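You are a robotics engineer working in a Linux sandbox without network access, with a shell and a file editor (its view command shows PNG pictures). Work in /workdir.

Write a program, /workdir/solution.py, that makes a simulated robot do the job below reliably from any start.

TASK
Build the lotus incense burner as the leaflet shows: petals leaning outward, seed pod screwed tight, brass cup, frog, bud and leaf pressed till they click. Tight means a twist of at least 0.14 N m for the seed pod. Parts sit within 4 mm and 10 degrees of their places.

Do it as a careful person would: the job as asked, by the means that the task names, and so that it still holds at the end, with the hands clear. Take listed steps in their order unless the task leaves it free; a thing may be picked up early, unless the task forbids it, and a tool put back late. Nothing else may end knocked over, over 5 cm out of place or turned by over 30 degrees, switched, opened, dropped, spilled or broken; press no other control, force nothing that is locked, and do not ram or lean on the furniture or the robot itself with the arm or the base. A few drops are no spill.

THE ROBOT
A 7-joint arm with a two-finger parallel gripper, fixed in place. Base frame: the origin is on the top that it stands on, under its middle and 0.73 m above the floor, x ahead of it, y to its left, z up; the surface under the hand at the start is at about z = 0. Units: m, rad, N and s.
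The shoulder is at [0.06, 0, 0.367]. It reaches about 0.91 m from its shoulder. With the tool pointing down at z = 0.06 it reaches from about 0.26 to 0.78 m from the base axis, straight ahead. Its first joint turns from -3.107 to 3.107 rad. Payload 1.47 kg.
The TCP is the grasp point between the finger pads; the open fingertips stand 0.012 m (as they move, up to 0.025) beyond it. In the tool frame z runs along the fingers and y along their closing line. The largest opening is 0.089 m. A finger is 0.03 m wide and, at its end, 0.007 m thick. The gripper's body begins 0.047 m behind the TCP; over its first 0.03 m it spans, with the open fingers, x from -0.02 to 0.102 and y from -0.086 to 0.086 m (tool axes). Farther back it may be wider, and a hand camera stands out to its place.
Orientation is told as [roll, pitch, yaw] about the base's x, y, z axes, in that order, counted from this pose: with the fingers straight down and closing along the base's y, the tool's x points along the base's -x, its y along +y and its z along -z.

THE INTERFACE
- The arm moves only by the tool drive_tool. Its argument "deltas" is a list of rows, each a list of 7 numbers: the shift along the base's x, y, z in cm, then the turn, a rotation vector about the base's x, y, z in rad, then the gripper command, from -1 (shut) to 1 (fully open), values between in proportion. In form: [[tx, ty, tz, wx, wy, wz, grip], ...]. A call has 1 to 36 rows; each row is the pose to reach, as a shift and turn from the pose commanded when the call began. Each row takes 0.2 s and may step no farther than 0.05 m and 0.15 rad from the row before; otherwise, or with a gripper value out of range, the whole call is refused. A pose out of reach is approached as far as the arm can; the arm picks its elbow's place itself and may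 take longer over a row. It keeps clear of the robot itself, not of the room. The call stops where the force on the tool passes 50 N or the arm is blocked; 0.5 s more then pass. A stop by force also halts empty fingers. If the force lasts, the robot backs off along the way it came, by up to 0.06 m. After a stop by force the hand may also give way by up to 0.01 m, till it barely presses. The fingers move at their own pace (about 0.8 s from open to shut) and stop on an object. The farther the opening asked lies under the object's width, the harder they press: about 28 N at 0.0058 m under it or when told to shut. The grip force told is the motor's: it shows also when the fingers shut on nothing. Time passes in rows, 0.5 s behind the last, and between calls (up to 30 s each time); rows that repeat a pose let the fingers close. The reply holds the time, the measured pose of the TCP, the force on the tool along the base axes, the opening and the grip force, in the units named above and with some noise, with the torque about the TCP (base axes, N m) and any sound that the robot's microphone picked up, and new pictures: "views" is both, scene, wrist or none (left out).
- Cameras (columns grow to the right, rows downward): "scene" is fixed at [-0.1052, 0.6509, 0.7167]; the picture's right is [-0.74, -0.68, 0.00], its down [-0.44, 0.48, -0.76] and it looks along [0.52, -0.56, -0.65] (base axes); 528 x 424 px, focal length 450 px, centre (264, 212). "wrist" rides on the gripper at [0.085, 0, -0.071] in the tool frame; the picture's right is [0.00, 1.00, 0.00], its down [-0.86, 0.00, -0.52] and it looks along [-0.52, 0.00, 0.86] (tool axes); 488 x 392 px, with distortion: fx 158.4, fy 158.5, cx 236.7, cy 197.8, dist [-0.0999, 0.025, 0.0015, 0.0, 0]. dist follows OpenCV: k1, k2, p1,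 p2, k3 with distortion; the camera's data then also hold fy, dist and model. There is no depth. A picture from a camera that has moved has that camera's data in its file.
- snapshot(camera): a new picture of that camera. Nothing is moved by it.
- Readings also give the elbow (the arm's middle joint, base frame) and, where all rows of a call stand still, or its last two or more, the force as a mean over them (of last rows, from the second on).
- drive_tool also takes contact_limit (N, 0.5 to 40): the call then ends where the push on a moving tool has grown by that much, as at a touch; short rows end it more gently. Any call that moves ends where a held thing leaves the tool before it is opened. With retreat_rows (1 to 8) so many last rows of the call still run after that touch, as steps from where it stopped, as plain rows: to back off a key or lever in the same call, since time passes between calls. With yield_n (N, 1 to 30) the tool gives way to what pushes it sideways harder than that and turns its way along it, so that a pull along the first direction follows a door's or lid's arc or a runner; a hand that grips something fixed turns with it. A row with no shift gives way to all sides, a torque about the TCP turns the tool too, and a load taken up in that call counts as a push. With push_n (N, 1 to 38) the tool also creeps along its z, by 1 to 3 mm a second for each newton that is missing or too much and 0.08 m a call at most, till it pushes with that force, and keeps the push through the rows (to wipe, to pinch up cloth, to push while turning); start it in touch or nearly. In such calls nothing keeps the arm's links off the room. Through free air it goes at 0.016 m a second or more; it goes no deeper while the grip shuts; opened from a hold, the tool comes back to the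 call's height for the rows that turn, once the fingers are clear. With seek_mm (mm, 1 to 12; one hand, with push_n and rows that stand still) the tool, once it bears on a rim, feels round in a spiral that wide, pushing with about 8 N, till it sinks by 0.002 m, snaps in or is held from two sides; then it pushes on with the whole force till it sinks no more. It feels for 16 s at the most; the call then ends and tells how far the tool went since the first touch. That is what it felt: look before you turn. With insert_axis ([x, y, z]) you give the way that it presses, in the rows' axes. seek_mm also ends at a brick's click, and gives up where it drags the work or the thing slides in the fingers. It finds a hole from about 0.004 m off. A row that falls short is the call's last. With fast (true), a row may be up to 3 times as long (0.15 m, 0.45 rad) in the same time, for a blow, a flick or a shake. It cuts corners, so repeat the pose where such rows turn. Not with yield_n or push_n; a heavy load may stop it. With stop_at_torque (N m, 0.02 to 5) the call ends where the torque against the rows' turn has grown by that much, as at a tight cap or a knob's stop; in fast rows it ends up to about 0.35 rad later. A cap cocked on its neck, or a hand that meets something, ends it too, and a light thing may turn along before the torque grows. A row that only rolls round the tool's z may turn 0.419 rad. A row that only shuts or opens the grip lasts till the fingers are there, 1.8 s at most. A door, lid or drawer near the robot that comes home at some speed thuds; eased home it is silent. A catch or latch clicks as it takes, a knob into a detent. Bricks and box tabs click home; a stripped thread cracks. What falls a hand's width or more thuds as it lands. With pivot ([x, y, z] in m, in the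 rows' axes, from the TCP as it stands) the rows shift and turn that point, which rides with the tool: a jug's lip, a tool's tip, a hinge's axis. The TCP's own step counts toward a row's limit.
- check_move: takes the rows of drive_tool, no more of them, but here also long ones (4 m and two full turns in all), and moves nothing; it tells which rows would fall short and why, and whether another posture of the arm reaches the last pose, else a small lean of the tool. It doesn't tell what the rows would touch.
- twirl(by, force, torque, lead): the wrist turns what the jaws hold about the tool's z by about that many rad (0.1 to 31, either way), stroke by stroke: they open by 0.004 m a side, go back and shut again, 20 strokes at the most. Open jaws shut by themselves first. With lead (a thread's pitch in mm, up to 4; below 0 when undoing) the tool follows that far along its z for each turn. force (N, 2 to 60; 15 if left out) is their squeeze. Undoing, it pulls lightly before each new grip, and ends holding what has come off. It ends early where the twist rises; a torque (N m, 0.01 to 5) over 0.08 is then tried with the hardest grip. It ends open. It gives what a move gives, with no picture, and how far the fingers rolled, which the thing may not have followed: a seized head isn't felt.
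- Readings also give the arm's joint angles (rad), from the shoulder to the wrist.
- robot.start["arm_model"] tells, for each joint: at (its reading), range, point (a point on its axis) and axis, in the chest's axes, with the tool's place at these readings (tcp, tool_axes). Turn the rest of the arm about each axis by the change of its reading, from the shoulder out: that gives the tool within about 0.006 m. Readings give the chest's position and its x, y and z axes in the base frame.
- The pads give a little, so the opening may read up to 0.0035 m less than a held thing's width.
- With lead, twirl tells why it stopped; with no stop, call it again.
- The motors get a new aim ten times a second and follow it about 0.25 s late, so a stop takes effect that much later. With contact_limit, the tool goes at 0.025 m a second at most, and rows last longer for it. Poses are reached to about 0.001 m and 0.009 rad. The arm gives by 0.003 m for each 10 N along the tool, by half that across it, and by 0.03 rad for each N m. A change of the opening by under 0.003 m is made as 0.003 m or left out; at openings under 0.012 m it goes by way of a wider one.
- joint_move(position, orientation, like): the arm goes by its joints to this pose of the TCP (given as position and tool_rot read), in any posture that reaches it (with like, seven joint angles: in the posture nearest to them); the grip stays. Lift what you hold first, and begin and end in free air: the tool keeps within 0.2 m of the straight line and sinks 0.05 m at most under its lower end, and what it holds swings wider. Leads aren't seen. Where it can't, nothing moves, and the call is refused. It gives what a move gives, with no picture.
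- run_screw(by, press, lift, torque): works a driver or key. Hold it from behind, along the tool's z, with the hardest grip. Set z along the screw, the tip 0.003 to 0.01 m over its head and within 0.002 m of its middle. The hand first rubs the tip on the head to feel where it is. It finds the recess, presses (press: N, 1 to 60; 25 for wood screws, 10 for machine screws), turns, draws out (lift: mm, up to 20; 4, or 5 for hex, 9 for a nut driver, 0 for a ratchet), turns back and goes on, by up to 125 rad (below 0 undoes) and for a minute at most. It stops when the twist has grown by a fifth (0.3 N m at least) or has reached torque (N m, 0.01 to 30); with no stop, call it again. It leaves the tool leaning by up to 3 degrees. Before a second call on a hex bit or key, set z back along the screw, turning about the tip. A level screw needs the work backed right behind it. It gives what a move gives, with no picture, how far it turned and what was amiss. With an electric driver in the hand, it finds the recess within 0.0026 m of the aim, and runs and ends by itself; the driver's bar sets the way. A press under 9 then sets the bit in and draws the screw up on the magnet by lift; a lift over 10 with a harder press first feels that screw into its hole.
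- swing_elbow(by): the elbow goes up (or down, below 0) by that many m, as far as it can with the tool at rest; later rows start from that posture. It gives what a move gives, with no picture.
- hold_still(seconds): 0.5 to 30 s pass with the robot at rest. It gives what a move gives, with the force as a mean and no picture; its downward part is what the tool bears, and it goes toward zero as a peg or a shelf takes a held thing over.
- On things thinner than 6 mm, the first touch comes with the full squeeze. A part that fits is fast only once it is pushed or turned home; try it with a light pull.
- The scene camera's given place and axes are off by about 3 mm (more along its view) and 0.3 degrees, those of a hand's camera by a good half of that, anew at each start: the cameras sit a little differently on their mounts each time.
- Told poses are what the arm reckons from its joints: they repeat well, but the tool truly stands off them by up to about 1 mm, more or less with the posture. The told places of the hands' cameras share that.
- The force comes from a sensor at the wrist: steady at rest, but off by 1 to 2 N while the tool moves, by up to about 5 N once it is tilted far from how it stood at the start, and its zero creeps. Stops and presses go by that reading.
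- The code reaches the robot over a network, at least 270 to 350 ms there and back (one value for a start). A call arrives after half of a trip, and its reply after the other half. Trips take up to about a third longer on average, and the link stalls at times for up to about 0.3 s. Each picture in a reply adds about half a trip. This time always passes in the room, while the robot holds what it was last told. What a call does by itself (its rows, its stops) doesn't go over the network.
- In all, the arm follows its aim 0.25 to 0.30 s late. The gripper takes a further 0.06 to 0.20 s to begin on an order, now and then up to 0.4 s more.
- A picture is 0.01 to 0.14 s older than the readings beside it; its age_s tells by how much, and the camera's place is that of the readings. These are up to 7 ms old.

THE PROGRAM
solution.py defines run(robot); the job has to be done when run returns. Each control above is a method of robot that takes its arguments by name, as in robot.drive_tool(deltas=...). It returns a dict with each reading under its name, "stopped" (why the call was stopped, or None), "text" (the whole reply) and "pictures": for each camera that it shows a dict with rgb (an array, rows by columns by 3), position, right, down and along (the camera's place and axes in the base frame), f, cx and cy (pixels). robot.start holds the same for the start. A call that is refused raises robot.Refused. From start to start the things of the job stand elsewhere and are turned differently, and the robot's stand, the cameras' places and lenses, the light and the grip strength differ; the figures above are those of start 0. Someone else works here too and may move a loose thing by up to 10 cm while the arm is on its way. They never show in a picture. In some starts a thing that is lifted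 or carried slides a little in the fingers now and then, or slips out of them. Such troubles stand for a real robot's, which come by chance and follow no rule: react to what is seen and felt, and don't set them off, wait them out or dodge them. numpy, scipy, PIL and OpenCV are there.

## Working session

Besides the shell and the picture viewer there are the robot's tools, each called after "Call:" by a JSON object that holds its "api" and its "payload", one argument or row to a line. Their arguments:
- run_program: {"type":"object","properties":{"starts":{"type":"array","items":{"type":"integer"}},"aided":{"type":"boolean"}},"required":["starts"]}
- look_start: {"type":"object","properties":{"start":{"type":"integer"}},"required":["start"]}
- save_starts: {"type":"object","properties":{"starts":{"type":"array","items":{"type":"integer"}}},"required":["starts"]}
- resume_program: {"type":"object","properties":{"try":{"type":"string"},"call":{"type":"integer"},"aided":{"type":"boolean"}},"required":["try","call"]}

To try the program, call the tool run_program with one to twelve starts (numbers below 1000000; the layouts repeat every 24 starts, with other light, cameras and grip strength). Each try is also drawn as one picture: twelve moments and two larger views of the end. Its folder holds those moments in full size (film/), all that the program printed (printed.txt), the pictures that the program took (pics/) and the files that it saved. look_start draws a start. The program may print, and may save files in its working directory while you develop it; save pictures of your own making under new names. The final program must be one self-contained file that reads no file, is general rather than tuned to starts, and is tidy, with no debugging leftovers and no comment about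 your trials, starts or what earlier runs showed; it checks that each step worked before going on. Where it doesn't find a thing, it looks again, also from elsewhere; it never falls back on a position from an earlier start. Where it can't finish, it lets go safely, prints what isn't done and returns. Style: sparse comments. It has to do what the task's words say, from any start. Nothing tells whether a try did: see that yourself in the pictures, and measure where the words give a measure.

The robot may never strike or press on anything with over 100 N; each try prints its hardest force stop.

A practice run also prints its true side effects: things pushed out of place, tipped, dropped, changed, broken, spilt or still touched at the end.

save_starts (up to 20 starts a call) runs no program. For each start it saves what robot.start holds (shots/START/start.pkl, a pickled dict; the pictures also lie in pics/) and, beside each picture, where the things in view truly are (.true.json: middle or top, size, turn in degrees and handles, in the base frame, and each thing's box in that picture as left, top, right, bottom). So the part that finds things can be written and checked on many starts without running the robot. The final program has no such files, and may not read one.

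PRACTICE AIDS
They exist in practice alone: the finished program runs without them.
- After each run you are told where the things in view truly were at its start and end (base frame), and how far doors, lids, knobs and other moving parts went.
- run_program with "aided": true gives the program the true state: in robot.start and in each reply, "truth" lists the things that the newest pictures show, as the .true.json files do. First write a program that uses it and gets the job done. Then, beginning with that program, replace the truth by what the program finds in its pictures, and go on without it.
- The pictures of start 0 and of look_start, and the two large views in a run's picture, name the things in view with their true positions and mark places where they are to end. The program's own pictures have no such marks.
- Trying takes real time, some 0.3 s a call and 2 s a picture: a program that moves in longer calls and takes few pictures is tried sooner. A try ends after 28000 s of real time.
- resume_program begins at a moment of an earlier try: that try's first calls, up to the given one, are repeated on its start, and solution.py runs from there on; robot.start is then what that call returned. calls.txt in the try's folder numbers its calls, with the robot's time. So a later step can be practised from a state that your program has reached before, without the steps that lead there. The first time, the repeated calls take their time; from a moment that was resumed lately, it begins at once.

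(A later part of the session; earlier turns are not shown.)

```bash
cd /workdir; cat src/70_plan.py
```

```text
# ---------------------------------------------------------------- choosing grips

TIPPING, DROP = 75 * DEG, 12 * MM


def lead_in(T):
    """The poses by way of which the hand comes to T: raised, then drawn back."""
    back = T @ shift(0, 0, -0.04)
    return shift(0.045 * UP) @ back, back


def squared_up(kind, T, across=None):
    """A round part's pose, spun so that its y lies level, or along that line."""
    if not kind.round or (across is None and abs(T[2, 2]) > 0.97):
        return T
    return T @ yawed(heading(T[:3, :3].T @ (np.cross(UP, T[:3, 2]) if across is None else across)) - np.pi / 2)


def levelled(kind, T):
    """A rolled petal's pose as level fingers meet it, with the hold as low as the lower edge."""
    (hold, width), across = kind.holds[0], T[:3, 1]
    turn = unit(np.cross(across, across * LEVEL)) * abs(np.arcsin(across[2]))
    return shift(-width / 2 * abs(across[2]) * UP) @ about(put(T, hold), turn) @ T


class Grips:
    """All ways to hold a kind of part: turns of the hand about the hold, each with a choice of spots on the pads."""

    def __init__(self, kind, hold, width):
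        self.kind, self.hold, self.width = kind, hold, width
        by_tab = hold[2] < 0
        spins = np.arange(0, 360, 20) * DEG if kind.spins else np.array([0.0])
        leans = (np.arange(0, 181, 7.5) if kind.spins else np.arange(-120, 121, 6) + 180 * by_tab) * DEG
        spin, self.lean, side = lattice(spins, leans, (0, np.pi)).T
        self.turns = shift(self.hold) @ yawed(spin) @ pitched(self.lean) @ yawed(side) @ frame(TOOL_DOWN, (0, 0, 0))
        self.spins = len(spins) if kind.round else 1
        across, depth = lattice((0, 8, -8) if kind.round else (0, 4, -4, 7, -7, 10, -10, 11, -11),
                                (2.5, 3.2, 4, 5, 6, 8, 11, 14) if kind.spins or by_tab else (4, 5, 6, 8, 11, 14)).T
        self.offsets = np.c_[across * MM, 0 * across, depth * MM - fingertip(self.width)]
        self.cost = 0.012 * np.maximum(9 - depth, 0) ** 2 + 0.003 * np.abs(across)
        self.cost += (0.15 if kind.spins else 0.05) * np.maximum(np.abs(across) - 6, 0)
        self.turn_cost = (1.0 if kind.spins else 0.3) * np.abs(self.lean - np.pi * by_tab)
        if not kind.spins and not by_tab:
            eye = unit(put(self.turns, [CAMERA[:3, 3] - (0, 0, 0.015)])[:, 0] - kind.hold)
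            self.turn_cost += np.exp(-(np.arccos(eye @ unit(kind.shape.meshes[0][-1, 0])) / (22 * DEG)) ** 2)
        self.landmarks = [hold, (hold + kind.shape.meshes[0][-1, 0]) / 2, hold * (0.5, 1, 0.5)]
        self.wide = min(self.width + 9 * MM, WIDEST)
        self.taking, self.leaving = HandField(self.width, self.wide), HandField(self.width, self.width + 3 * MM)
        points, opened = kind.shape.points, HandField(self.wide, self.wide)
        side = np.abs(points[:, 1]) if not kind.spins else norm(points[:, :2], axis=1)
        wider = points[side > width / 2 + 1.5 * MM]
        own = [np.minimum(opened.room(put(inv(T), points), self.offsets), self.taking.room(put(inv(T), wider), self.offsets))
               for T in self.turns[:2 * len(leans)]]
        self.fits = np.tile(np.array(own) > 2.5 * MM, (len(spins), 1))

    def only(self, in_tool):
        """The one grip in which a part is held."""
        one = copy(self)
        one.turns = yawed(np.arange(self.spins) * 20 * DEG) @ inv(squared_up(self.kind, in_tool, np.eye(3)[1]))
        one.lean = np.maximum(np.pi - tilt_of(one.turns) - 10 * DEG, 0)
        one.offsets, one.cost, one.turn_cost = np.zeros((1, 3)), np.zeros(1), np.zeros(self.spins)
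        one.fits = np.ones((self.spins, 1), bool)
        return one

    def within(self, lean):
        """Which turns lean no farther than that, and let the camera see the foot of a stem past its head."""
        count = len(self.turns) // self.spins
        good = np.abs(self.lean[:count]) <= lean + 1e-6
        if self.kind in (BUD, LEAF):
            head, width = self.kind.holds[0]
            eyes = put(self.turns[:count], [CAMERA[:3, 3] + self.offsets.mean(0)])[:, 0]
            good &= norm(eyes * LEVEL, axis=1) * head[2] > (width / 2 + 6 * MM) * eyes[:, 2]
        return good[:, None]

    def costs(self, T, space, near, field, allowed):
        """For the part at T the cost of each allowed grip, infinite where it can't be had, and the arm's postures."""
        poses, allowed = T @ self.turns, allowed & self.fits
        costs, postures = np.full(self.fits.shape, np.inf), np.zeros((len(poses), 7))
        i = np.flatnonzero(allowed.any(1) & (poses[:, 2, 2] < -0.2))
        if len(i):
            room, floor = space.hand_room(poses[i], self.offsets, field)
            free = allowed[i] & (room > 0.9 * MM) & (floor > -0.5 * MM)
            cost = 150 * np.maximum(6 * MM - room, 0) + 700 * np.maximum(2 * MM - room, 0)
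            costs[i] = np.where(free, cost + 100 * np.maximum(3 * MM - floor, 0), np.inf)
            i = i[free.any(1)]
        if len(i):
            poses = poses[i] @ pose(at=self.offsets[(costs[i] + self.cost).argmin(1)])
            postures[i], cost = space.approaches(poses, near)
            cost += self.turn_cost[i] / 2 + sum(0.6 * space.hides(point, poses) for point in put(T, self.landmarks))
            if field is self.leaving:
                cost += 50 * np.maximum(0.57 - unit(put(poses, [CAMERA[:3, 3]])[:, 0] - T[:3, 3])[:, 2], 0) ** 2
            costs[i] += cost[:, None]
        return costs, postures


class Options:
    """The grips that can be had on a part at one pose; a round part's spin is left free."""

    def __init__(self, grips, T, space, near, field, allowed=True):
        self.grips, self.T = grips, squared_up(grips.kind, T)
        allowed = np.broadcast_to(allowed, (len(grips.turns) // grips.spins, len(grips.offsets)))
        costs, self.postures = grips.costs(self.T, space, near, field, np.tile(allowed, (grips.spins, 1)))
        costs = costs.reshape(-1, *allowed.shape)
        self.costs, self.turn = costs.min(0), costs.argmin(0) * len(allowed) + np.arange(len(allowed))[:, None]
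        self.open = np.isfinite(self.costs)

    def reach(self, grip):
        """The tool's pose in that grip, and the arm's posture on the way there."""
        turn = self.turn[grip]
        return self.T @ self.grips.turns[turn] @ shift(self.grips.offsets[grip[1]]), self.postures[turn]


class Plan:
    """A grip that takes a part to a site, from where it is or else from the hand."""

    def __init__(self, take, leave, site, extra):
        costs = leave.costs + leave.grips.cost + (take.costs if take else 0)
        grip = np.unravel_index(costs.argmin(), costs.shape)
        self.cost, self.site, self.grips = costs.min() + extra, site, leave.grips
        self.take, self.leave = take and take.reach(grip), leave.reach(grip)


def cheapest(plans):
    return min(plans, key=lambda plan: plan.cost)


class Planner:
    """Finds the next move of a part toward the dish: straight there, into a rack for a new grip, or to a free spot."""

    def __init__(self, clutter, step, part, near):
        self.world, self.space, self.step, self.part, self.near = clutter.world, clutter.space(part), step, part, near
        self.kind, self.grips = part.kind, step.grips[0]
        self.ends = self.endings(self.grips)
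        self.stands = self.tab_grips = None

    def taking(self, grips, T, allowed=True):
        return Options(grips, T, self.space, self.near, grips.taking, allowed)

    def leaving(self, grips, T, allowed=True):
        return Options(grips, T, self.space, self.near, grips.leaving, allowed)

    def endings(self, grips):
        """The grips that can be had at each empty seat; there are none where another part has fallen on it."""
        points = thinned(self.kind.shape.points, 4 * MM)
        others = [put(part.T, points) for part in self.world.loose(self.kind) if part is not self.part]
        others = cKDTree(np.vstack([-UP, *others]))
        return [self.leaving(grips, site.T, grips.within(self.step.lean) & (others.query(put(site.T, points))[0].min() > 5 * MM))
                for site in self.step.sites]

    def direct(self, take, ends):
        """The best move into the dish, where the hardest seats come first."""
        return cheapest(Plan(take, end, site, -1.3 * min(best.costs.min(), 5))
                        for end, best, site in zip(ends, self.ends, self.step.sites))

    def is_free(self, T):
        points = put(T, thinned(self.kind.shape.points, 5 * MM))
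        points = points[points[:, 2] > self.world.ground(points) + 8 * MM]
        return self.space.others.query(points)[0].min() > 7 * MM

    def holders(self):
        """The free slots or holes of the racks that take the part, each with the cost of going on from there."""
        if self.stands is None:
            others = [put(T, shape.points) for shape, T in self.world.covers(self.part)]
            ending, self.stands = np.any([end.open for end in self.ends], 0), []
            for site in self.world.slots(self.kind):
                if self.is_free(site.T) and all(norm((p - site.T[:3, 3]) * LEVEL, axis=1).min() > 0.011 for p in others):
                    onward = self.direct(self.taking(self.grips, site.T, ending), self.ends).cost
                    if np.isfinite(onward):
                        stand = self.leaving(self.grips, site.T, self.grips.within(np.pi))
                        self.stands.append((site, stand, onward + (7 if self.kind.spins else 1.5)))
        return self.stands

    def short_way(self, take):
        """The best move to the dish or a rack."""
        return cheapest([self.direct(take, self.ends)]
                        + [Plan(take, stand, site, onward) for site, stand, onward in self.holders()])

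    def room(self, places, above):
        """The level distance of the places from all that rises over that height."""
        things = np.vstack([self.space.rough, self.space.fine])
        return cKDTree(things[(things[:, 2] > above) & (things[:, 2] < 0.12)] * LEVEL).query(places * LEVEL)[0]

    def spots(self, count):
        """Roomy flat places between the things of the job."""
        world, size = self.world, self.kind.shape.size
        side = np.arange(-0.5, 0.5, 0.015)
        places = lattice(side, side, [0]) + world.dish.T[:3, 3] * LEVEL
        places = places[(world.outside(places) < -0.02) & (norm(places - world.dish.T[:3, 3], axis=1) > 0.14)]
        places[:, 2] = world.ground(places)
        ring = places[:, None] + polar(np.arange(12) * np.pi / 6, size + 0.012)
        places = places[(world.ground(ring) == places[:, 2:]).all(1) & world.in_reach(places)]
        room = np.where(places[:, 2] > 0, self.room(places, RACK_TOP + MM), self.room(places, 2 * MM))
        merit = np.minimum(room, 0.1) - 0.3 * np.abs(norm(places - world.chain.foot, axis=1) - 0.42)
        chosen = []
        for i in np.argsort(-merit):
            if room[i] > size + 0.01 and all(norm(places[i] - other) > 0.07 for other in chosen):
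                chosen.append(places[i])
        return chosen[:count]

    def turnings(self, spot):
        """The grips on a petal's tab in which it can be stood on its tip, leaning so that it falls onto its back."""
        if self.tab_grips is None:
            poses = shift(spot) @ yawed(np.arange(0, 360, 40) * DEG) @ self.kind.resting(self.kind.lies[0] + TIPPING, DROP)
            self.tab_grips = np.any([self.leaving(self.step.grips[1], T).costs < 6 for T in poses], 0)
        return self.tab_grips

    def onward(self, at, tilt):
        """The cost of going on from a pose of rest."""
        T = at @ self.kind.resting(tilt)
        takes = [self.taking(grips, T) for grips in self.step.grips]
        longer = min(take.costs.min() for take in takes) + 12 + 4 * abs(tilt)
        if tilt < 0 and not self.kind.spins:
            longer = 17 + np.where(self.turnings(at[:3, 3]), takes[1].costs, 15).min()
        return min(self.short_way(takes[0]).cost, longer)

    def restings(self, grips, take):
        """Plans that set the part down elsewhere; a petal may also be left to tip over onto its back."""
        kind, found = self.kind, []
        ways = [[(tilt, tilt, 1.5 * MM)] for tilt in kind.lies]
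        if not kind.spins:
            ways[0] += [(tilt * DEG, kind.lies[0], 1.5 * MM) for tilt in (40, 95, 20, 110, 8)]
            ways[0] += [(kind.lies[0] + TIPPING, kind.lies[0], DROP)]
        for spot in self.spots(4) if take is None or take.open.any() else []:
            for way in ways:
                for turn in np.arange(0, 1 if kind.round and abs(np.sin(way[0][0])) < 0.1 else 360, 40) * DEG:
                    at = shift(spot) @ yawed(turn)
                    for left, rest, height in way:
                        site = Site(None, at @ kind.resting(left, height), 0)
                        plan = Plan(take, self.leaving(grips, site.T, take.open if take else True), site, left != rest)
                        if np.isfinite(plan.cost):
                            plan.cost += 2 + self.onward(at, rest)
                            found.append(plan)
                            break
            if any(plan.cost < 9 for plan in found):
                break
        return found

    def plan(self):
        """The best next move for the part from where it is."""
        T = self.part.T
        takes = [self.taking(self.grips, T)]
        if not self.kind.spins and 0.1 < abs(T[2, 1]) < 0.4:
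            takes.append(self.taking(self.grips, levelled(self.kind, T)))
        best = self.direct(takes[0], self.ends)
        for take, enough in zip(takes, (2, 7)):
            if best.cost > enough and take.open.any():
                best = cheapest([best, self.short_way(take)])
        for take in takes + [self.taking(grips, T) for grips in self.step.grips[1:] if best.cost > 7]:
            if best.cost > 7:
                best = cheapest([best, *self.restings(take.grips, take)])
        return best if np.isfinite(best.cost) else None

    def replan(self, grips, in_tool, is_hopeless):
        """The best next move for the part as it is held; from a hopeless grip it is only set down."""
        grips = grips.only(in_tool)
        if is_hopeless:
            return min(self.restings(grips, None), key=lambda plan: plan.cost, default=None)
        best = self.direct(None, self.endings(grips))
        if best.cost > 1:
            best = cheapest([best] + [Plan(None, self.leaving(grips, site.T, grips.within(np.pi)), site, onward)
                                      for site, _, onward in self.holders()])
        if best.cost > 7:
            best = cheapest([best, *self.restings(grips, None)])
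        return best if np.isfinite(best.cost) else None

    def drag(self):
        """How the shut fingers can draw a hemmed-in part into the open: tool pose, posture and shift."""
        world, heart, foot = self.world, self.part.heart, self.world.chain.foot
        points = put(self.part.T, thinned(self.kind.shape.points, 4 * MM))
        floor = world.ground(points).min()
        touch = heart * LEVEL + points[norm((points - heart) * LEVEL, axis=1) < 0.012, 2].max() * UP
        shifts = polar(np.arange(0, 360, 7.5)[:, None] * DEG, np.arange(0, 0.121, 0.006))
        room = self.room(points + shifts[..., None, :], floor + 6 * MM).min(-1)
        merit = np.minimum(room, 0.03) + 0.3 * np.minimum(self.room(heart + shifts, 0.05), 0.08)
        merit -= 0.1 * norm(shifts, axis=-1) + 0.05 * np.abs(norm(heart + shifts - foot, axis=-1) - 0.42)
        barred = (room < np.minimum(room[:, :1] - 2 * MM, 3 * MM)) | (world.outside(heart + shifts, True) > 0.02)
        merit[np.logical_or.accumulate(barred, axis=1)] = -1
        shifts, merit, pulls = shifts[:, 3:].reshape(-1, 3), merit[:, 3:].ravel(), []
        for pull in shifts[np.argsort(-merit)[:(merit > -1).sum()]]:
            if len(pulls) < 16 and all(norm(pull - other) > 0.018 for other in pulls):
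                pulls.append(pull)
        grips = self.step.grips[-1 if tilt_of(self.part.T) > 100 * DEG else 0]
        pulls.sort(key=lambda pull: np.clip(self.taking(grips, shift(pull) @ self.part.T).costs.min(), 2, 9) // 2)
        return self.reach_down(touch, 0, 50, pulls, 0.013)

    def elbow_room(self):
        """A short shift of the dish that takes its peg away from the robot's column, as far as there is room."""
        world = self.world
        centre, peg = world.dish.T[:3, 3], put(world.dish.T, np.multiply((*PEG, 0), MM)) * LEVEL - world.chain.foot
        shifts = polar(heading(peg) + np.arange(-45, 46, 15)[:, None] * DEG, np.arange(0, 0.037, 0.004)).reshape(-1, 3)
        things = np.vstack([self.space.rough, self.space.fine]) * LEVEL
        things = cKDTree(things[norm(things - centre * LEVEL, axis=1) > 0.122])
        room = things.query((centre + shifts) * LEVEL)[0]
        merit = np.minimum(norm(peg + shifts, axis=1), 0.195) - 0.3 * norm(shifts, axis=1)
        return shifts[np.where(room >= min(room[0], 0.13), merit, -1).argmax()]

    def reach_down(self, point, opening, lean, onwards, edge=0.0):
        """The handiest tool pose with the fingertips, or their lower edge, at the point, and its posture.

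        With them comes the first of the onward shifts for which the hand has room.
        """
        turns = yawed(np.arange(0, 360, 15) * DEG)[:, None] @ pitched(np.arange(-lean, lean + 1, 10) * DEG)
        turns, field = turns.reshape(-1, 4, 4), HandField(opening, opening)
        poses = shift(point) @ turns @ frame(TOOL_DOWN, (0, 0, 0))
        poses = poses @ pose(at=np.outer(np.sign(poses[:, 2, 0].round(3)), (edge, 0, 0)) - fingertip(opening) * UP)
        postures, costs = self.space.approaches(poses, self.near)
        costs += 8 * tilt_of(turns)
        for onward in onwards:
            i, room = np.flatnonzero(np.isfinite(costs)), np.full(len(poses), np.inf)
            for share in (0, 1, 0.5, 0.25, 0.75)[:3 if norm(onward) < 0.04 else 5]:
                if len(i):
                    rooms = self.space.hand_room(shift(share * onward) @ poses[i], np.zeros((1, 3)), field)
                    room[i] = np.minimum(room[i], np.minimum(rooms[0], rooms[1] + 2 * MM)[:, 0])
                    i = i[room[i] > 2 * MM]
                    if share == 0:
                        costs[np.setdiff1d(np.arange(len(costs)), i)] = np.inf
            if len(i):
                best = i[np.argmin(costs[i] + 200 * np.maximum(0.01 - room[i], 0))]
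                return poses[best], postures[best], onward
        return None
```

```bash
cd /workdir; cat src/75_scout.py src/25_parts.py
```

```text
# ---------------------------------------------------------------- looking about

class Scout:
    """Takes the camera about and keeps the world up to date."""

    def __init__(self, hand):
        self.hand, self.lens = hand, Lens()
        self.world, self.clutter = World(hand.chain, self.lens), None

    def picture(self, reply=None):
        reply = reply or self.hand.drive([self.hand.aim], views='wrist')
        return View(reply['pictures']['wrist'], self.lens, self.hand.width)

    def look(self, target, eyes, space):
        return [self.picture()] if self.hand.face(target, eyes, space) else []

    def look_down(self, spot, height, space):
        out = (spot - self.hand.chain.foot) * LEVEL
        eye = self.hand.chain.foot + unit(out) * np.clip(norm(out), 0.28, 0.6) + height * UP
        return self.look(spot, eye, space) or self.look(spot, eye - 0.08 * unit(out) + 0.04 * UP, space)

    def look_round(self, target, space, turn=0.0):
        """Two close views from opposite sides."""
        out = heading(target - self.hand.chain.foot) + turn
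        views = []
        for side in (1, -1):
            for angles, radius, height in (((70, 90, 110), 0.11, 0.22), ((50, 90, 130, 155), 0.11, 0.28)):
                view = self.look(target, target + polar(out + side * np.multiply(angles, DEG), radius, height), space)
                if view:
                    views += view
                    break
        return views

    def sweep(self, spots, height, space):
        """Views down on the spots, which are given as seen from the dish toward the wall."""
        world, foot = self.world, self.hand.chain.foot
        spots = put(shift(world.dish.T[:3, 3]) @ yawed(heading(world.wall[:3, 0])), [(*spot, 0) for spot in spots])
        spots = spots[np.argsort(heading(spots - foot))][::1 if self.hand.q[0] < 0 else -1]
        return [view for spot in spots if 0.2 < norm(spot - foot) < 0.9 for view in self.look_down(spot, height, space)]

    def balance(self, views):
        self.lens.light = table_colour(views)
        for view in views:
            view.cache.clear()

    def survey(self):
        world, foot, space = self.world, self.hand.chain.foot, Space(self.hand.chain)
        views, T = [], None
        for angle in (0, 50, -50, 100, -100, 25, -25):
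            views += self.look_down(foot + polar(angle * DEG, 0.32), 0.42, space)
            if views:
                self.balance(views)
                T = world.find_dish(views, foot, 0.6)
            if T is not None:
                break
        else:
            raise Setback('the dish is nowhere to be seen')
        world.dish = Fixture(DISH, HUB, T)
        for angle, radius in ((40, 0.42), (0, 0.4), (-40, 0.42)):
            views += self.look_down(foot + polar(heading(T[:3, 3] - foot) + angle * DEG, radius), 0.41, space)
        self.balance(views)
        world.calibrate(views)
        world.find_leaflet(views)
        self.clutter = Clutter(world)
        space = self.clutter.space()
        views += self.sweep([(-0.16, 0.24), (-0.16, -0.24), (0.14, 0.3), (0.14, -0.3), (-0.12, 0.48), (-0.12, -0.48),
                             (0.18, 0.5), (0.18, -0.5)], 0.37, space)
        views += self.look_round(T[:3, 3] + 0.04 * UP, space)
        self.balance(views)
        world.calibrate(views)
        world.find_leaflet(views)
        world.racks = world.find_racks(views)
        for kind, count in ((POD, 1), (BUD, 1), (LEAF, 1), (FROG, 1), (PINK_PETAL, 5), (WHITE_PETAL, 5), (CUP, 1),
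                            (CONE, 1)):
            world.discover(kind, views, count)
            for view in views:
                view.cache.clear()
        self.clutter = Clutter(world)
        self.clutter.carve(views)
        return views

    def search_for(self, kind, near=None):
        """Looks for a missing part: about the place where it was lost, then all over, from other places each time."""
        world = self.world
        for attempt in range(-2 if near is not None else 0, 3):
            space = self.clutter.space()
            if attempt < 0:
                views = self.look_round(near * LEVEL + 0.05 * UP, space, attempt + 2)
                views += self.look_down(near * LEVEL, 0.34, space)
                found = views and world.discover(kind, views, 1, near, 0.25)
            else:
                spots = lattice((-0.2, 0.14), (-0.5, -0.28, 0, 0.28, 0.5)) + world.random.uniform(-0.07, 0.07, (10, 2))
                views = self.sweep(spots, world.random.uniform(0.3, 0.38), space)
                found = views and world.discover(kind, views, 1)
            if found:
                self.clutter.carve(views)
                return
        raise Setback(f'the {kind.name} is nowhere to be seen')

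    def find_again(self, fixture):
        world = self.world
        views = self.look_round(fixture.T[:3, 3] + 0.08 * UP, self.clutter.space(), world.random.uniform(-0.4, 0.4))
        if self.see_fixture(fixture, views, True) > 0.6:
            return
        if fixture is world.dish:
            T = world.find_dish(views, fixture.T[:3, 3], 0.2)
        else:
            T = next((rack.T for rack in world.find_racks(views) if rack.shape is fixture.shape), None)
        if T is not None:
            world.move_fixture(fixture, T)
            self.see_fixture(fixture, views, True)

    def see_fixture(self, fixture, views, wide=False):
        """Locates the dish or a rack anew; tells how well it fits, or 0.5 where too little of it shows."""
        flat = shift(fixture.T[:3, 3] * LEVEL) @ yawed(heading(fixture.T[:3, 0]))
        for slide, spin, reaches in ((4 * MM, 0.03, (5, 3, 2, 1.5)), (1 * MM, 0.006, (2.5, 2, 1.5)))[not wide:]:
            T, visible, support = fit(fixture.edges, flat, spread(flat, slide, 0.7 * MM, 0.002, spin), views, reaches,
                                      self.world.covers(), slack=(0.02 if len(views) == 1 else 0.25) * MM)
            if visible > 25:
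                break
        if support > 0.35 and visible > 4:
            self.world.move_fixture(fixture, T)
        return support if visible > 25 else 0.5

    def update(self, part, views):
        """Finds a loose part anew in the views; if it isn't about where it was, the world forgets it."""
        world = self.world
        seen = world.refine(part.kind, part.T, spread(part.T, 3 * MM, 1 * MM, 0.05, 0.15), views, (3, 3, 2, 1.5), part)
        if seen.merit < 0.8:
            seen = world.search(part.kind, part.heart, views, 3 * MM, part.T, part)
        if seen.merit < 0.8 and norm(seen.heart - part.heart) > 5 * MM:
            seen = world.search(part.kind, seen.heart, views, 4 * MM, seen.T, part)
        site, part.is_slotted = world.slot_of(seen) or part.left_at, False
        if site:
            placed = self.measure(seen, site, views, part)
            if placed.merit > seen.merit - 0.06:
                seen, part.is_slotted = placed, not part.kind.spins
        if seen.merit < 0.5 and (seen.support < 0.62 or part.kind is PINK_PETAL):
            world.parts.remove(part)
            world.discover(part.kind, views, 1, part.heart, 0.16)
            return False
        part.T, part.merit, part.site = seen.T, seen.merit, None
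        return True

    def inspect(self, part):
        """Looks closely at a part and its neighbours; returns the views."""
        world, place = self.world, part.heart
        views = self.look_round(place, self.clutter.space(), 0.5 * (part.troubles - 1))
        if not views:
            raise Setback(f'no view of the {part.kind.name}')
        site = world.slot_of(part) or part.left_at
        if site:
            self.see_fixture(site.fixture, views, True)
        if not self.update(part, views):
            raise Setback(f'the {part.kind.name} is not where it was')
        for other in world.loose():
            if other is not part and norm(other.heart - place) < 0.1 and len(nearest_views(views, other.heart, 2)) > 1:
                self.update(other, views)
        self.clutter.carve(views)
        return views

    def measure(self, seen, site, views, but):
        """The part as the views show it, if it is taken to stand at the site with its heart as seen."""
        T = site.T @ shift(0, 0, np.clip((inv(site.T) @ seen.T)[2, 3], 0, site.depth))
        if seen.kind in (BUD, LEAF):
            T = T @ pose(np.cross(UP, unit(put(inv(T), seen.heart))))
        doubt = spread(T, 0.8 * MM, 2 * MM, *((0.07, 0.1) if seen.kind.spins else (0.03, 0.012)))
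        return self.world.refine(seen.kind, T, doubt, views, (4, 3, 2, 1.5), but)
# ---------------------------------------------------------------- the parts

TOP, WOOD, GLAZE, KHAKI, WHITE, PINK, PALE, BRASS, LIME, MOSS, GREEN, BROWN, TEAK = range(13)
# Hue and its tolerance in degrees, range of saturation, range of brightness; all against the table top.
PAINTS = {TOP: (0, 90, 0, 0.05, -0.5, 0.25), WOOD: (-63, 5, 0.17, 0.33, -0.5, 0.5),
          GLAZE: (-157, 9, 0.2, 0.6, -0.7, 0.5), KHAKI: (-80, 3, 0.17, 0.45, -0.7, 0.6),
          WHITE: (90, 90, 0, 0.12, 0.36, 2), PINK: (23, 14, 0.2, 0.9, -0.8, 2), PALE: (40, 55, 0.08, 0.7, -0.5, 2),
          BRASS: (-72, 8, 0.42, 2, -1.7, 1), LIME: (-95, 4, 0.35, 2, -0.9, 0.8),
          MOSS: (-113, 6, 0.22, 0.5, -0.9, 0.5), GREEN: (-122, 6, 0.45, 1.2, -0.9, 0.6),
          BROWN: (-23, 10, 0.11, 0.36, -2, -0.4), TEAK: (-48, 14, 0.08, 0.45, -1.2, 0.3)}
RACK_TOP = 20 * MM
TAB = 13 * MM
PINK_SEATS = yawed((180 + 72 * np.arange(5)) * DEG) @ shift(25.5 * MM, 0, 41 * MM)
WHITE_SEATS = yawed(72 * np.arange(5) * DEG) @ shift(46 * MM, 0, 27 * MM)
GREEN_SOCKET, PINK_SOCKET, PEG = (76.05, 55.25), (76.05, -55.25), (-88, 0)


def ring_marks(at, radius, z, count):
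    outward = polar(np.arange(count) * 2 * np.pi / count)
    return list(np.stack([(outward * radius + (*at, z)) * MM, -outward], 1))


def slot_marks(seats, width):
    edge = [((s * 3, u * width, 0), (-s, 0, 0)) for s in (1, -1) for u in np.linspace(-0.33, 0.33, 5)]
    edge += [((u, s * width / 2, 0), (0, -s, 0)) for s in (1, -1) for u in (-0.8, 0.8)]
    return [(put(T, np.multiply(at, MM)), T[:3, :3] @ out) for T in seats for at, out in edge]


def socket(at):
    return lathe([(11.5, 13), (9.8, 24.5), (9.3, 25), (0, 25)], 24, at=at)


HUB = Shape((lathe([(57.1, 14), (57.1, 25.5), (56.6, 26.5), (55.6, 27), (35, 27), (35, 39.5), (34.5, 40.5),
                    (33.5, 41), (3.8, 41), (3.8, 55), (0, 55)], 96), KHAKI),
            (socket(GREEN_SOCKET), GREEN), (socket(PINK_SOCKET), PINK),
            (lathe([(2.9, 10), (2.9, 20), (0, 20)], 12, at=PEG), BRASS),
            marks=slot_marks(PINK_SEATS, 12) + slot_marks(WHITE_SEATS, 16)
            + ring_marks(GREEN_SOCKET, 3.8, 25, 8) + ring_marks(PINK_SOCKET, 3.8, 25, 8), lowest=16.5 * MM)
DISH = Shape((lathe([(116, 0), (120, 14), (114, 15), (100, 11), (58, 10)], 120, 4), GLAZE),
             *zip(HUB.meshes, HUB.paints))
PINK_SLOTS = pose(at=np.array([(-75, -68, 20), (-75, 0, 20), (-75, 68, 20), (-5, -34, 20), (-5, 34, 20)]) * MM)
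WHITE_SLOTS = pose(at=np.array([(-75, -74, 20), (-75, 0, 20), (-75, 74, 20), (0, -37, 20), (0, 37, 20)]) * MM)
PINK_HOLE, WHITE_HOLE = (75, -50), (80, 70)
PINK_RACK, WHITE_RACK = (Shape((slab(210, 220, 0, 20, (70, 70, 4)), WOOD), lowest=15 * MM,
                               marks=slot_marks(slots, width) + ring_marks(hole, 3.8, 20, 8))
                         for slots, width, hole in ((PINK_SLOTS, 12, PINK_HOLE), (WHITE_SLOTS, 16, WHITE_HOLE)))
PLATE = Shape((slab(280, 350, 0, 100) + (0, 0.04, 0), TOP))
LEAFLET = Shape((put(pitched(28.5 * DEG), slab(3, 420, 0, 301, (1, 50, 40))), WHITE))


class Kind:
    """A sort of part. Its z points up in the finished burner.

    holds are (x, z, width across y) of the places to grip it: the first to fit it, the second only to turn it over.
    lies are the tilts at which it rests; stem is how deep it stands in a rack.
    """

    def __init__(self, name, shape, holds, lies, stem=0.0, spins=True, round=True):
        self.name, self.shape, self.spins, self.round = name, shape, spins, round and spins
        self.holds = [(np.array([x, 0, z]) * MM, width * MM) for x, z, width in holds]
        self.hold, self.stem, self.lies = self.holds[0][0], stem * MM, np.multiply(lies, DEG)
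        self.heart = shape.meshes[0].reshape(-1, 3).mean(0)

    def resting(self, tilt, height=0.0):
        """Its pose at that tilt on a flat top, with the heart over the origin."""
        T = pitched(tilt) @ shift(-self.heart)
        return shift(0, 0, height - put(T, self.shape.hull)[:, 2].min()) @ T

    def rests(self, height):
        """Its poses at rest at that height, the commonest first; a stem or tab may stand in a hole."""
        standing = [self.resting(0, height - self.stem)] if self.stem and height else []
        return standing + [self.resting(tilt, height) for tilt in self.lies]


PINK_PETAL = Kind('pink petal', Shape(
    (blade(22.5, (-1.6, 53.1), (-0.3, 0.9, 2.5, 3.7, 3.4, 1.5, -0.4, -1.7), (5.7, 9.7, 14.6, 17.4, 15, 9.3, 4.4, 1.2),
           (0.4, 1.4, 3.5, 4.9, 3.4, 1.1, 0.2, 0), (4.9, 4.8, 4.7, 4.5, 4.2, 3.9, 3.6, 1.7)), PINK),
    (slab(5.7, 11.75, -13, 0.4), KHAKI), tint=(PALE, -5, 22)),
    [(6.8, 19, 34), (0, -8.5, 11.7)], (69, -113), 12.4, spins=False)
WHITE_PETAL = Kind('white petal', Shape(
    (blade(39, (-2.1, 58.4), (0.1, 1.5, 3.8, 6.1, 6.5, 4.7, 2.3, 0.5), (7.2, 12.3, 18.2, 22.8, 21.8, 14.2, 6.7, 1.5),
           (0.5, 1.9, 4.8, 7.9, 6.2, 1.7, 0.2, 0), (4.9, 4.9, 4.8, 4.7, 4.5, 4.3, 4.2, 2.1)), WHITE),
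    (slab(5.8, 15.7, -13, 0.5), KHAKI), tint=(PALE, 40, 50)),
    [(15.5, 21.3, 45.5), (0, -8.5, 15.7)], (51.5, -128), 12.4, spins=False)
POD = Kind('seed pod', Shape(
    (lathe([(0, 0), (10.4, 0), (11.6, 13), (18.6, 27.3), (18.6, 41.1), (18.1, 41.8), (9.2, 41.8), (9.2, 28), (0, 28)],
           40), LIME), marks=ring_marks((0, 0), 9.2, 41.8, 16)), [(0, 35, 37), (0, 7, 22.5)], (0, 73, 180))
CUP = Kind('brass cup', Shape(
    (lathe([(0, 0), (7.6, 0), (8, 0.6), (8.4, 16.5), (9.1, 17.5), (9.1, 18.6), (8.8, 19), (7, 19), (7, 11.5),
            (0, 11.5)], step=1.5), BRASS),
    marks=ring_marks((0, 0), 7, 19, 14)), [(0, 15, 18), (0, 4, 17.5)], (0, 90, 180))
CONE = Kind('incense cone', Shape(
    (lathe([(0, 0), (6.2, 0), (5.9, 18.6), (3.3, 26.9), (1, 33.5), (0, 34)], 24, 1.5), BROWN)), [(0, 16, 12)], (0, 90))
FROG = Kind('frog', Shape(
    (lathe([(0, 0), (15.8, 0), (16.9, 1.8), (16.9, 10.8), (15.4, 12.4), (0, 12.7)], 40), MOSS),
    (egg((-1.7, 0, 24.1), (13, 7, 5.2), -18), MOSS), (egg((6.1, 0, 29.7), (7.8, 3.4, 3), -9), MOSS),
    *[(egg((x, side * y, z), radii, pitch), MOSS) for side in (1, -1) for x, y, z, radii, pitch in
      ((7.4, 3.7, 32.3, 0.9, 0), (-6.9, 9.9, 20.8, (6.7, 0.8, 0.8), -55), (6.1, 7.3, 19.7, (1.7, 1.9, 7), -13))]),
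    [(0, 8.3, 33.8)], (0, 100, -100), round=False)
BUD = Kind('bud', Shape(
    (lathe([(0, 87.5), (7.7, 88.2), (11.9, 92.8), (13.1, 99.5), (12, 105.9), (8.8, 114.1), (1.4, 123), (0, 123.2)]),
     PINK), (lathe([(0, 0), (2.3, 0), (3, 87.5)], 16, 2.5), BRASS)), [(0, 99, 26), (0, 55, 5.6)], (84,), 17)
LEAF = Kind('leaf', Shape(
    (lathe([(0, 74.6), (3.7, 74.6), (22.4, 79.6), (26.9, 83), (27.2, 88), (26.5, 91), (0, 90)], 48), GREEN),
    (lathe([(0, 0), (2.7, 0), (3.1, 9), (3.7, 74.6)], 16, 2.5), BRASS)),
    [(0, 86, 54), (0, 45, 6.8)], (74, 180), 17)


RACK_PLACES = {PINK_RACK: (PINK_PETAL, PINK_SLOTS, PINK_HOLE), WHITE_RACK: (WHITE_PETAL, WHITE_SLOTS, WHITE_HOLE)}
```

```bash
cd /workdir; cat src/50_hand.py src/40_chain.py; cat dev/sub.py; cat dev/build.sh; cat dev/e_late.py; cat dev/l.sh
```

```text
WIDEST = 0.089
CAMERA = frame(np.array([(0, 1, 0), (-0.8555, 0, -0.5178), (-0.5178, 0, 0.8555)]).T, (0.085, 0, -0.071))


def fingertip(opening):
    return np.sqrt((55 * MM) ** 2 - (opening / 2 - 9 * MM) ** 2) - 29.7 * MM


def hand_blocks(inner, outer):
    """The hand as blocks (x from, x to, |y| from, |y| to, z to) that reach back along the tool without end."""
    a, b, tip = inner / 2 / MM, outer / 2 / MM, fingertip(inner) / MM
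    return MM * np.array([(-15, 15, a, b + 7, tip), (-15, 15, a, b + 12, tip - 18), (-17, 17, a, b + 24, tip - 37),
                          (-19, 19, a, b + 40, tip - 51), (-23, 23, -1, 56, -45), (-40, 40, -1, 52, -75),
                          (20, 84, -1, 23, -66), (80, 117, -1, 23, -57), (-58, 0, -1, 25, -88)])


def block_corners(blocks):
    return np.vstack([lattice(b[:2], (-b[3], b[3]), (b[4], -0.1)) for b in blocks])


class HandField:
    """Distances to the hand with its fingers anywhere between two openings, on a grid of 1 mm in the tool's frame."""
    LOW, HIGH, FAR = np.array([-80, 0, -170]), np.array([145, 115, 52]), 20 * MM

    def __init__(self, inner, outer):
        blocks = hand_blocks(inner, outer)
        self.corners = np.vstack([block_corners(blocks), block_corners(blocks[:1] * (0.33, 0.33, 1, 1, 1))])
        x, y, z = (np.arange(a, b + 1, dtype='f4') * np.float32(MM) for a, b in zip(self.LOW, self.HIGH))
        best = np.full((len(x), len(y), len(z)), self.FAR ** 2, 'f4')
        for x0, x1, y0, y1, z1 in blocks.astype('f4'):
            dx, dy, dz = ((v - np.clip(v, a, b)) ** 2 for v, a, b in ((x, x0, x1), (y, y0, y1), (z, -0.15, z1)))
            np.minimum(best, dx[:, None, None] + dy[:, None] + dz, out=best)
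        self.grid = np.sqrt(best).astype('f2')

    def room(self, points, offsets):
        """The least distance of the points (tool's frame) from the hand, moved by each of the offsets."""
        points = np.round(np.c_[points[:, 0], np.abs(points[:, 1]), points[:, 2]] / MM).astype('i4') - self.LOW
        top = self.HIGH - self.LOW
        points = points[((points >= 0) & (points <= top)).all(1)]
        points = points[self.grid[tuple(points.T)] < 0.99 * self.FAR]
        moved = np.clip(points - np.round(offsets / MM).astype('i4')[:, None], 0, top)
        return self.grid[moved[..., 0], moved[..., 1], moved[..., 2]].min(1, initial=self.FAR)


def own_body(foot):
    """Points on the robot's mounting plate and column, and on the post beside them."""
    plate = lattice(np.arange(-140, 141, 10), np.arange(-135, 216, 10), (0, 35, 70, 85, 100)) * MM
    angle, height = lattice(np.arange(0, 6.28, 0.25), np.arange(0.1, 0.9, 0.015)).T
    column = polar(angle, 0.066, height)[height < 0.44] + foot
    return np.vstack([plate, column]), polar(angle, 0.04, height) + (-0.09, 0.16, 0)


class Space:
    """What stands about, as points above a flat top; snags are tool poses at which something went wrong."""

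    def __init__(self, chain, fine=(), rough=(), ground=None, snags=()):
        self.chain, self.ground, self.snags = chain, ground, snags
        body, post = own_body(chain.foot)
        self.fine, self.rough = np.vstack([np.zeros((0, 3)), *fine]), np.vstack([body, post, *rough])
        self.own, self.others = cKDTree(body), cKDTree(np.vstack([thinned(self.fine, 8 * MM), post, *rough]))

    def hand_room(self, T, offsets, field):
        """For poses close together and each offset: the hand's room to things, also when raised, and to the ground."""
        corners = put(T, (field.corners[field.corners[:, 2] > -0.09] + offsets[:, None]).reshape(-1, 3))
        floor = (corners[..., 2] - self.ground(corners)).reshape(len(T), len(offsets), -1).min(-1)
        room, centre = np.zeros(floor.shape), T[:, :3, 3].mean(0)
        far = norm(self.fine - centre, axis=1)
        fine = np.vstack([self.fine[far < 0.05], thinned(self.fine[(far >= 0.05) & (far < 0.2)], 4 * MM)])
        fine = fine[(fine[:, 2] > self.ground(fine) + 0.5 * MM) | (fine[:, 2] > self.ground(centre[None]) + 2 * MM)]
        coarse = thinned(fine, 4 * MM)
        fine = np.vstack([fine] + [(coarse - h * UP)[coarse[:, 2] > h] for h in (0.01, 0.022, 0.04)])
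        rough = self.rough[norm(self.rough - centre, axis=1) < 0.22]
        for i in np.flatnonzero(floor.max(1) > 0):
            near, clutter = (field.room(put(inv(T[i]), points), offsets) for points in (fine, rough))
            room[i] = np.minimum(near, clutter - 4 * MM)
        return room, floor

    def arm_room(self, q):
        balls = self.chain.balls(q)
        room = np.minimum(self.others.query(balls, distance_upper_bound=0.15)[0], balls[..., 2]) - BALLS
        own = self.own.query(balls[:, 4:], distance_upper_bound=0.15)[0] - BALLS[4:]
        return np.minimum(room.min(1), own.min(1))

    def travel_room(self, q, opening, load):
        """Free room around arm, hand and load in postures q, roughly."""
        T = self.chain.forward(q)[0]
        tip, half = fingertip(opening), opening / 2
        points = np.vstack([block_corners(hand_blocks(opening, opening)[[0, 3, 7]]), load,
                            lattice([0], (-half, 0, half), (tip, 0, -0.03)), [(0.06, 0, -0.07)]])
        points = put(T, points)
        room = np.minimum(self.others.query(points, distance_upper_bound=0.1)[0], points[..., 2] - 0.03)
        room = np.minimum(room, self.own.query(points, distance_upper_bound=0.1)[0])
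        return np.minimum(room.min(1), self.arm_room(q) + 0.01)

    def postures(self, T, near, raised=None):
        """For each pose the best posture and its cost, which is infinite where there is none.

        With raised poses, it is the posture there from which the arm comes straight to the pose.
        """
        best, costs, chain = np.zeros((len(T), 7)), np.full(len(T), np.inf), self.chain
        for seed in [np.tile(near, (len(T), 1))] + [chain.seeds(T, swing, flip) for swing, flip in SWINGS]:
            q, done = chain.solve(T, seed)
            i = np.flatnonzero(done)
            if not len(i):
                continue
            q, room = q[i], self.arm_room(q[i])
            slack = np.minimum(q - chain.low, chain.high - q).min(1)
            cost = (0.5 * np.abs(q[:, 2]) + 0.35 * np.abs(q[:, 4]) + 0.12 * np.abs(q - near).max(1)
                    + 1.5 * (q[:, 5] < 0) + 3 * np.maximum(0.35 - np.abs(q[:, 5]), 0)
                    + 4 * np.maximum(0.35 - slack, 0) + 3 * np.maximum(1.0 - q[:, 3], 0)
                    + 40 * np.maximum(0.045 - room, 0))
            better = (room > 0.012) & (cost < costs[i])
            i, q, cost = i[better], q[better], cost[better]
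            if raised is not None and len(i):
                above, done = chain.solve(raised[i], q)
                done &= (np.abs(above - q).max(1) < 0.9) & (self.arm_room(above) > 0.012)
                i, q, cost = i[done], above[done], cost[done]
            best[i], costs[i] = q, cost
        return best, costs

    def approaches(self, T, near):
        """For each pose the posture from which to come to it, and the cost of that."""
        q, cost = self.postures(T, near, lead_in(T)[0])
        trouble = 0.0
        for snag in self.snags:
            alike = np.exp(-(norm(rotvec(T @ inv(snag)), axis=1) / 0.35) ** 2)
            trouble += (0.3 + 2.2 * alike) * (norm(T[:, :3, 3] - snag[:3, 3], axis=1) < 0.025)
        return q, cost + 7 * np.tanh(trouble / 7) + 5 * np.maximum(q[:, 3] - 2.8, 0)

    def hides(self, point, T):
        """Whether something stands between the point and the camera at each tool pose."""
        rays = unit(put(T, [CAMERA[:3, 3]]) - point) * np.arange(0.014, 0.11, 0.005)[:, None]
        return self.others.query(point + rays, distance_upper_bound=0.01)[0].min(1) < 5 * MM


SWINGS = [(swing, False) for swing in (0, 0.6, -0.6, 1.2, -1.2)] + [(swing, True) for swing in (0, 0.7, -0.7)]


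class Hand:
    """The robot's calls, with the commanded pose kept track of."""

    def __init__(self, robot):
        self.robot, self.chain = robot, Chain(robot.start)
        self.opening, self.load, self.clicks = WIDEST, np.zeros((0, 3)), 0
        self.random = np.random.default_rng(0)
        self.note(robot.start)
        self.aim = self.at

    def note(self, reply):
        self.reply = reply
        self.at = frame(Rotation.from_euler('xyz', reply['tool_rot']).as_matrix() @ TOOL_DOWN, reply['position'])
        self.q, self.width = np.array(reply['joint angles']), reply['grip_width']
        self.force = np.array(reply['contact_force'])
        heard = [line for line in reply.get('text', '').split('\n') if line.startswith('heard')]
        self.clicks += any('snap' in line or 'click' in line for line in heard)
        return reply

    def rows(self, path):
        grip = np.clip(2 * self.opening / WIDEST - 1, -1, 1)
        return [[*(100 * (T[:3, 3] - self.aim[:3, 3])).tolist(), *rotvec(T @ inv(self.aim)).tolist(), float(grip)]
                for T in path]

    def call(self, control, **arguments):
        try:
            return self.note(control(**arguments))
        except self.robot.Refused as refusal:
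            raise Setback(f'the robot refuses ({refusal})')

    def drive(self, path, **options):
        reply = self.call(self.robot.drive_tool, deltas=self.rows(path), **options)
        self.aim = self.at if reply['stopped'] or 'short' in reply['text'] else path[-1]
        return reply

    def line(self, goal, speed):
        far, turn = gap(self.aim, goal)
        count = int(np.clip(np.ceil(max(far / (0.2 * speed), turn / 0.1)), 1, 34))
        return list(between(self.aim, goal, np.arange(1, count + 1) / count))

    def move(self, goal, speed=0.1, **options):
        return self.drive(self.line(goal, speed) + [goal], **options)

    def can_move(self, *goals):
        return 'every row is in reach' in self.robot.check_move(deltas=self.rows(goals))['text']

    def grip(self, opening):
        self.opening = opening
        self.drive([self.aim] * 4)

    def jump(self, T, q, splits=3):
        """A joint move; one that the robot refuses is made in halves, and at last as a straight move."""
        angles = Rotation.from_matrix(T[:3, :3] @ TOOL_DOWN).as_euler('xyz')
        try:
            self.call(self.robot.joint_move, position=T[:3, 3].tolist(), orientation=angles.tolist(), like=q.tolist())
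            self.aim = T
        except Setback:
            far, turn = gap(self.at, T)
            if far > 0.04 or turn > 0.4 or np.abs(q - self.q).max() > 0.5:
                if not splits:
                    raise
                middle = (self.q + q) / 2
                self.jump(self.chain.forward(middle[None])[0][0], middle, splits - 1)
                return self.jump(T, q, splits - 1)
            self.move(T, 0.05)
        if self.reply['stopped'] or gap(self.at, T)[0] > 0.025:
            self.aim = self.at
            raise Setback('the arm was stopped on its way')

    def route(self, goal, space):
        """Postures that lead to the goal through free air."""
        start, ends = self.q, space.travel_room(np.array([self.q, goal]), self.opening, self.load)

        def is_free(route, room):
            q = np.vstack([np.linspace(a, b, int(np.abs(b - a).max() / 0.05) + 3) for a, b in zip(route, route[1:])])
            away = np.stack([np.abs(q - end).max(1) for end in (start, goal)], 1)
            needed = np.minimum((ends - 4 * MM + 1.5 * room * away).min(1), room)
            return (space.travel_room(q, self.opening, self.load) >= needed).all()

        def raised(q, by, inward=2):
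            T = self.chain.forward(q[None])[0]
            out = T[0, :3, 3] * LEVEL - self.chain.foot
            return self.chain.solve(shift(by * UP + inward * by * (0.4 * unit(out) - out)) @ T, q[None])[0][0]

        ways = [[]] + [[raised((start + goal) / 2, h)] for h in (0.06, 0.15)]
        ways += [[raised(start, h, inward), raised(goal, h, inward)] for inward, h in lattice((0, 2), (0.08, 0.16, 0.26))]
        for room in (0.04, 0.025):
            for way in ways:
                if is_free([start, *way, goal], room):
                    return [start, *way, goal]
        for room, tries in ((0.025, 150), (0.014, 500)):
            route = self.grow_route(start, goal, partial(is_free, room=room), tries)
            if route:
                return route
        raise Setback('no free way for the arm')

    def grow_route(self, start, goal, is_free, tries):
        """Grows random ways from both ends till two of them can be joined, and cuts the corners."""
        trees, low, high = ([[start]], [[goal]]), self.chain.low + 0.15, self.chain.high - 0.15
        for k in range(tries):
            own, other = trees[k % 2], trees[1 - k % 2]
            target = start + self.random.uniform(-0.1, 1.1) * (goal - start) + self.random.normal(0, 0.5, 7)
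            way = min(own, key=lambda way: norm(way[-1] - target))
            q = np.clip(way[-1] + self.random.uniform(0.2, 0.9) * unit(target - way[-1]), low, high)
            if is_free([way[-1], q]):
                own.append(way + [q])
                rest = min(other, key=lambda way: norm(way[-1] - q))
                if is_free([q, rest[-1]]):
                    stops, route = (own[-1] + rest[::-1])[::-1 if k % 2 else 1], [start]
                    while len(stops) > 1:
                        stops = stops[max(i for i in range(1, len(stops)) if i == 1 or is_free([stops[0], stops[i]])):]
                        route.append(stops[0])
                    return route
        return None

    def legs(self, a, b, space):
        """Splits a joint move till the tool keeps near its straight line, and the finer the less room there is."""
        q = np.linspace(a, b, 9)
        path = self.chain.forward(q)[0][:, :3, 3]
        bow = norm(path - np.linspace(path[0], path[-1], 9), axis=1).max()
        room = space.travel_room(q[2:-2], self.opening, self.load) if len(self.load) else space.arm_room(q[1:-1])
        is_short = np.abs(b - a).max() < 0.3 + 8 * max(room.min(), 0.02)
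        if is_short and bow < 0.14 and path[:, 2].min() > min(path[0, 2], path[-1, 2]) - 0.03:
            return [b]
        return self.legs(a, (a + b) / 2, space) + self.legs((a + b) / 2, b, space)

    def travel(self, T, q, space):
        route = self.route(q, space)
        stops = [stop for a, b in zip(route, route[1:]) for stop in self.legs(a, b, space)]
        for stop in stops[:-1]:
            self.jump(self.chain.forward(stop[None])[0][0], stop)
        self.jump(T, q)

    def face(self, target, eyes, space, limit=0.02):
        """Takes the camera to the handiest of the given places, with the target in its free view."""
        rays = unit(np.asarray(target) - np.atleast_2d(eyes))
        turns = unit(np.cross(UP, rays + (1e-6, 0, 0))) * np.arccos(rays[:, 2:])
        sights = pose(turns, np.atleast_2d(eyes))[:, None, None] @ yawed(np.arange(0, 360, 30) * DEG)[:, None]
        T = (sights @ pose(np.outer((-8 * DEG, -22 * DEG), (1, 0, 0))) @ inv(CAMERA)).reshape(-1, 4, 4)
        T = T[T[:, 2, 2] < -0.5]
        q, cost = space.postures(T, self.q)
        cost += 0.25 * np.abs(q - self.q).max(1) + 1.5 * (1 + T[:, 2, 2])
        cost[space.travel_room(q, self.opening, self.load) < limit] = np.inf
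        for i in np.argsort(cost)[:4]:
            if np.isfinite(cost[i]):
                try:
                    self.travel(T[i], q[i], space)
                    return True
                except Setback:
                    continue
        return False


# ---------------------------------------------------------------- the arm

class Chain:
    """Kinematics of the arm, for many postures at once."""

    def __init__(self, start):
        model, chest = start['arm_model'], np.array(start['chest position'])
        self.rest = np.array(model['at'])
        self.low, self.high = np.array(model['range']).T
        self.points = np.array(model['point']) + chest
        self.axes = unit(np.array(model['axis'], float))
        self.tool = frame(np.array(model['tool_axes']).T, np.array(model['tcp']) + chest)
        self.foot = self.points[0] * (1, 1, 0)
        self.cross = np.cross(np.eye(3), self.axes[:, None])

    def forward(self, q):
        """Tool poses, joint points and joint axes."""
        R, t = np.tile(np.eye(3), (len(q), 1, 1)), np.zeros((len(q), 3))
        points, axes = [], []
        for point, axis, K, angle in zip(self.points, self.axes, self.cross, (q - self.rest).T):
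            points.append(R @ point + t)
            axes.append(R @ axis)
            R = R @ (np.eye(3) + np.sin(angle)[:, None, None] * K + (1 - np.cos(angle))[:, None, None] * (K @ K))
            t = points[-1] - R @ point
        T = np.tile(np.eye(4), (len(q), 1, 1))
        T[:, :3, :3], T[:, :3, 3] = R, t
        return T @ self.tool, np.stack(points, 1), np.stack(axes, 1)

    def solve(self, T, q, rounds=30):
        """Postures near q that reach T, and whether they do."""
        q, todo = np.array(q, float), np.arange(len(T))
        low, high = self.low + 0.12, self.high - 0.12
        for _ in range(rounds):
            now, points, axes = self.forward(q[todo])
            error = np.hstack([T[todo, :3, 3] - now[:, :3, 3], 0.25 * rotvec(T[todo] @ inv(now))])
            busy = np.abs(error).max(1) > 0.5 * MM
            todo, error, now, points, axes = todo[busy], error[busy], now[busy], points[busy], axes[busy]
            if not len(todo):
                break
            J = np.concatenate([np.cross(axes, now[:, None, :3, 3] - points), 0.25 * axes], -1)
            for _ in range(2):
                normal = np.swapaxes(J, 1, 2) @ J + 2e-4 * np.eye(6)
                step = (J @ np.linalg.solve(normal, error[..., None]))[..., 0]
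                J[((q[todo] <= low) & (step < 0)) | ((q[todo] >= high) & (step > 0))] = 0
            step *= np.minimum(1, 0.5 / (np.abs(step).max(1, keepdims=True) + 1e-9))
            q[todo] = np.clip(q[todo] + step, low, high)
        done = np.ones(len(T), bool)
        done[todo] = False
        return q, done

    def seeds(self, T, swing, flip):
        """Rough postures for T with the elbow swung aside and the wrist flipped or not."""
        wrist = T[:, :3, 3] - 0.247 * T[:, :3, 2] - self.points[0]
        wrist -= unit(wrist * (1, 1, 0)) * (-0.06 if flip else 0.06)
        span = np.clip(norm(wrist, axis=1), 0.15, 0.63)
        bend = np.arccos(np.clip((span ** 2 - 0.298 ** 2 - 0.351 ** 2) / (2 * 0.298 * 0.351), -1, 1))
        lift = np.arctan2(0.351 * np.sin(bend), 0.298 + 0.351 * np.cos(bend))
        q = np.zeros((len(T), 7))
        q[:, 0] = heading(wrist) - 0.8 * swing
        q[:, 1] = np.arctan2(norm(wrist[:, :2], axis=1), wrist[:, 2]) - lift - 0.18
        q[:, 2] = swing
        q[:, 3] = bend + 0.4
        _, _, axes = self.forward(q)
        along, hinge, z = axes[:, 4], axes[:, 5], T[:, :3, 2]
        wanted = unit(np.cross(along, z)) * (-1 if flip else 1)
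        q[:, 4] = np.arctan2((np.cross(hinge, wanted) * along).sum(1), (hinge * wanted).sum(1))
        q[:, 5] = np.arccos(np.clip((along * z).sum(1), -1, 1)) * (-1 if flip else 1)
        q[:, 6] = rotvec(inv(self.forward(q)[0]) @ T)[:, 2]
        return np.clip(q, self.low + 0.12, self.high - 0.12)

    def balls(self, q):
        """Centres of the balls, of radii BALLS, that cover the links."""
        T, points, axes = self.forward(q)
        shoulder, elbow, wrist = points[:, 1], points[:, 3], points[:, 4]
        centres = [shoulder + s * (elbow - shoulder) for s in (0.5, 0.75, 1)]
        centres += [wrist - s * axes[:, 4] for s in (0.3, 0.22, 0.15, 0.08)]
        centres += [wrist + s * axes[:, 5] for s in (-0.03, 0.03)]
        centres += [T[:, :3, 3] - s * T[:, :3, 2] for s in (0.27, 0.22, 0.17, 0.12)]
        return np.stack(centres, 1)


BALLS = np.array([65, 70, 80, 60, 52, 52, 52, 52, 52, 48, 48, 48, 48]) * MM


def sub(p,*pairs):
    p='/workdir/'+p; s=open(p).read()
    for a,b in zip(pairs[::2],pairs[1::2]):
        assert s.count(a)==1,(p,a,s.count(a)); s=s.replace(a,b)
    open(p,'w').write(s)
def cut(p,a,b,new):
    p='/workdir/'+p; s=open(p).read(); assert s.count(a)==1,(a,s.count(a)); i=s.index(a); j=s.index(b,i) if b else len(s)
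    open(p,'w').write(s[:i]+new+s[j:])
#!/bin/bash
# no arg: final program; "t": traced program; other args: traced + tails
cd /workdir
if [ -z "$1" ]; then cat src/*.py > solution.py; else shift; cat src/*.py dev/dbg.py dev/trace.py "$@" > solution.py; fi
python -m py_compile solution.py && rm -rf __pycache__
STEPS = STEPS[:2] + STEPS[4:]
#!/bin/bash
# l.sh 019/31 [from-pattern] [lines]: log without the observation lines
sed -E 's/stops so far: [0-9]+, the hardest at [0-9]+ N//' runs/${1/\//_start}/log.txt | awk '!/^   #/ && !/fingers rolled: 9/ && !/^ *$/' | awk -v p="${2:-.}" '$0~p{f=1} f' | head -${3:-70} | cut -c1-${W:-120}
```

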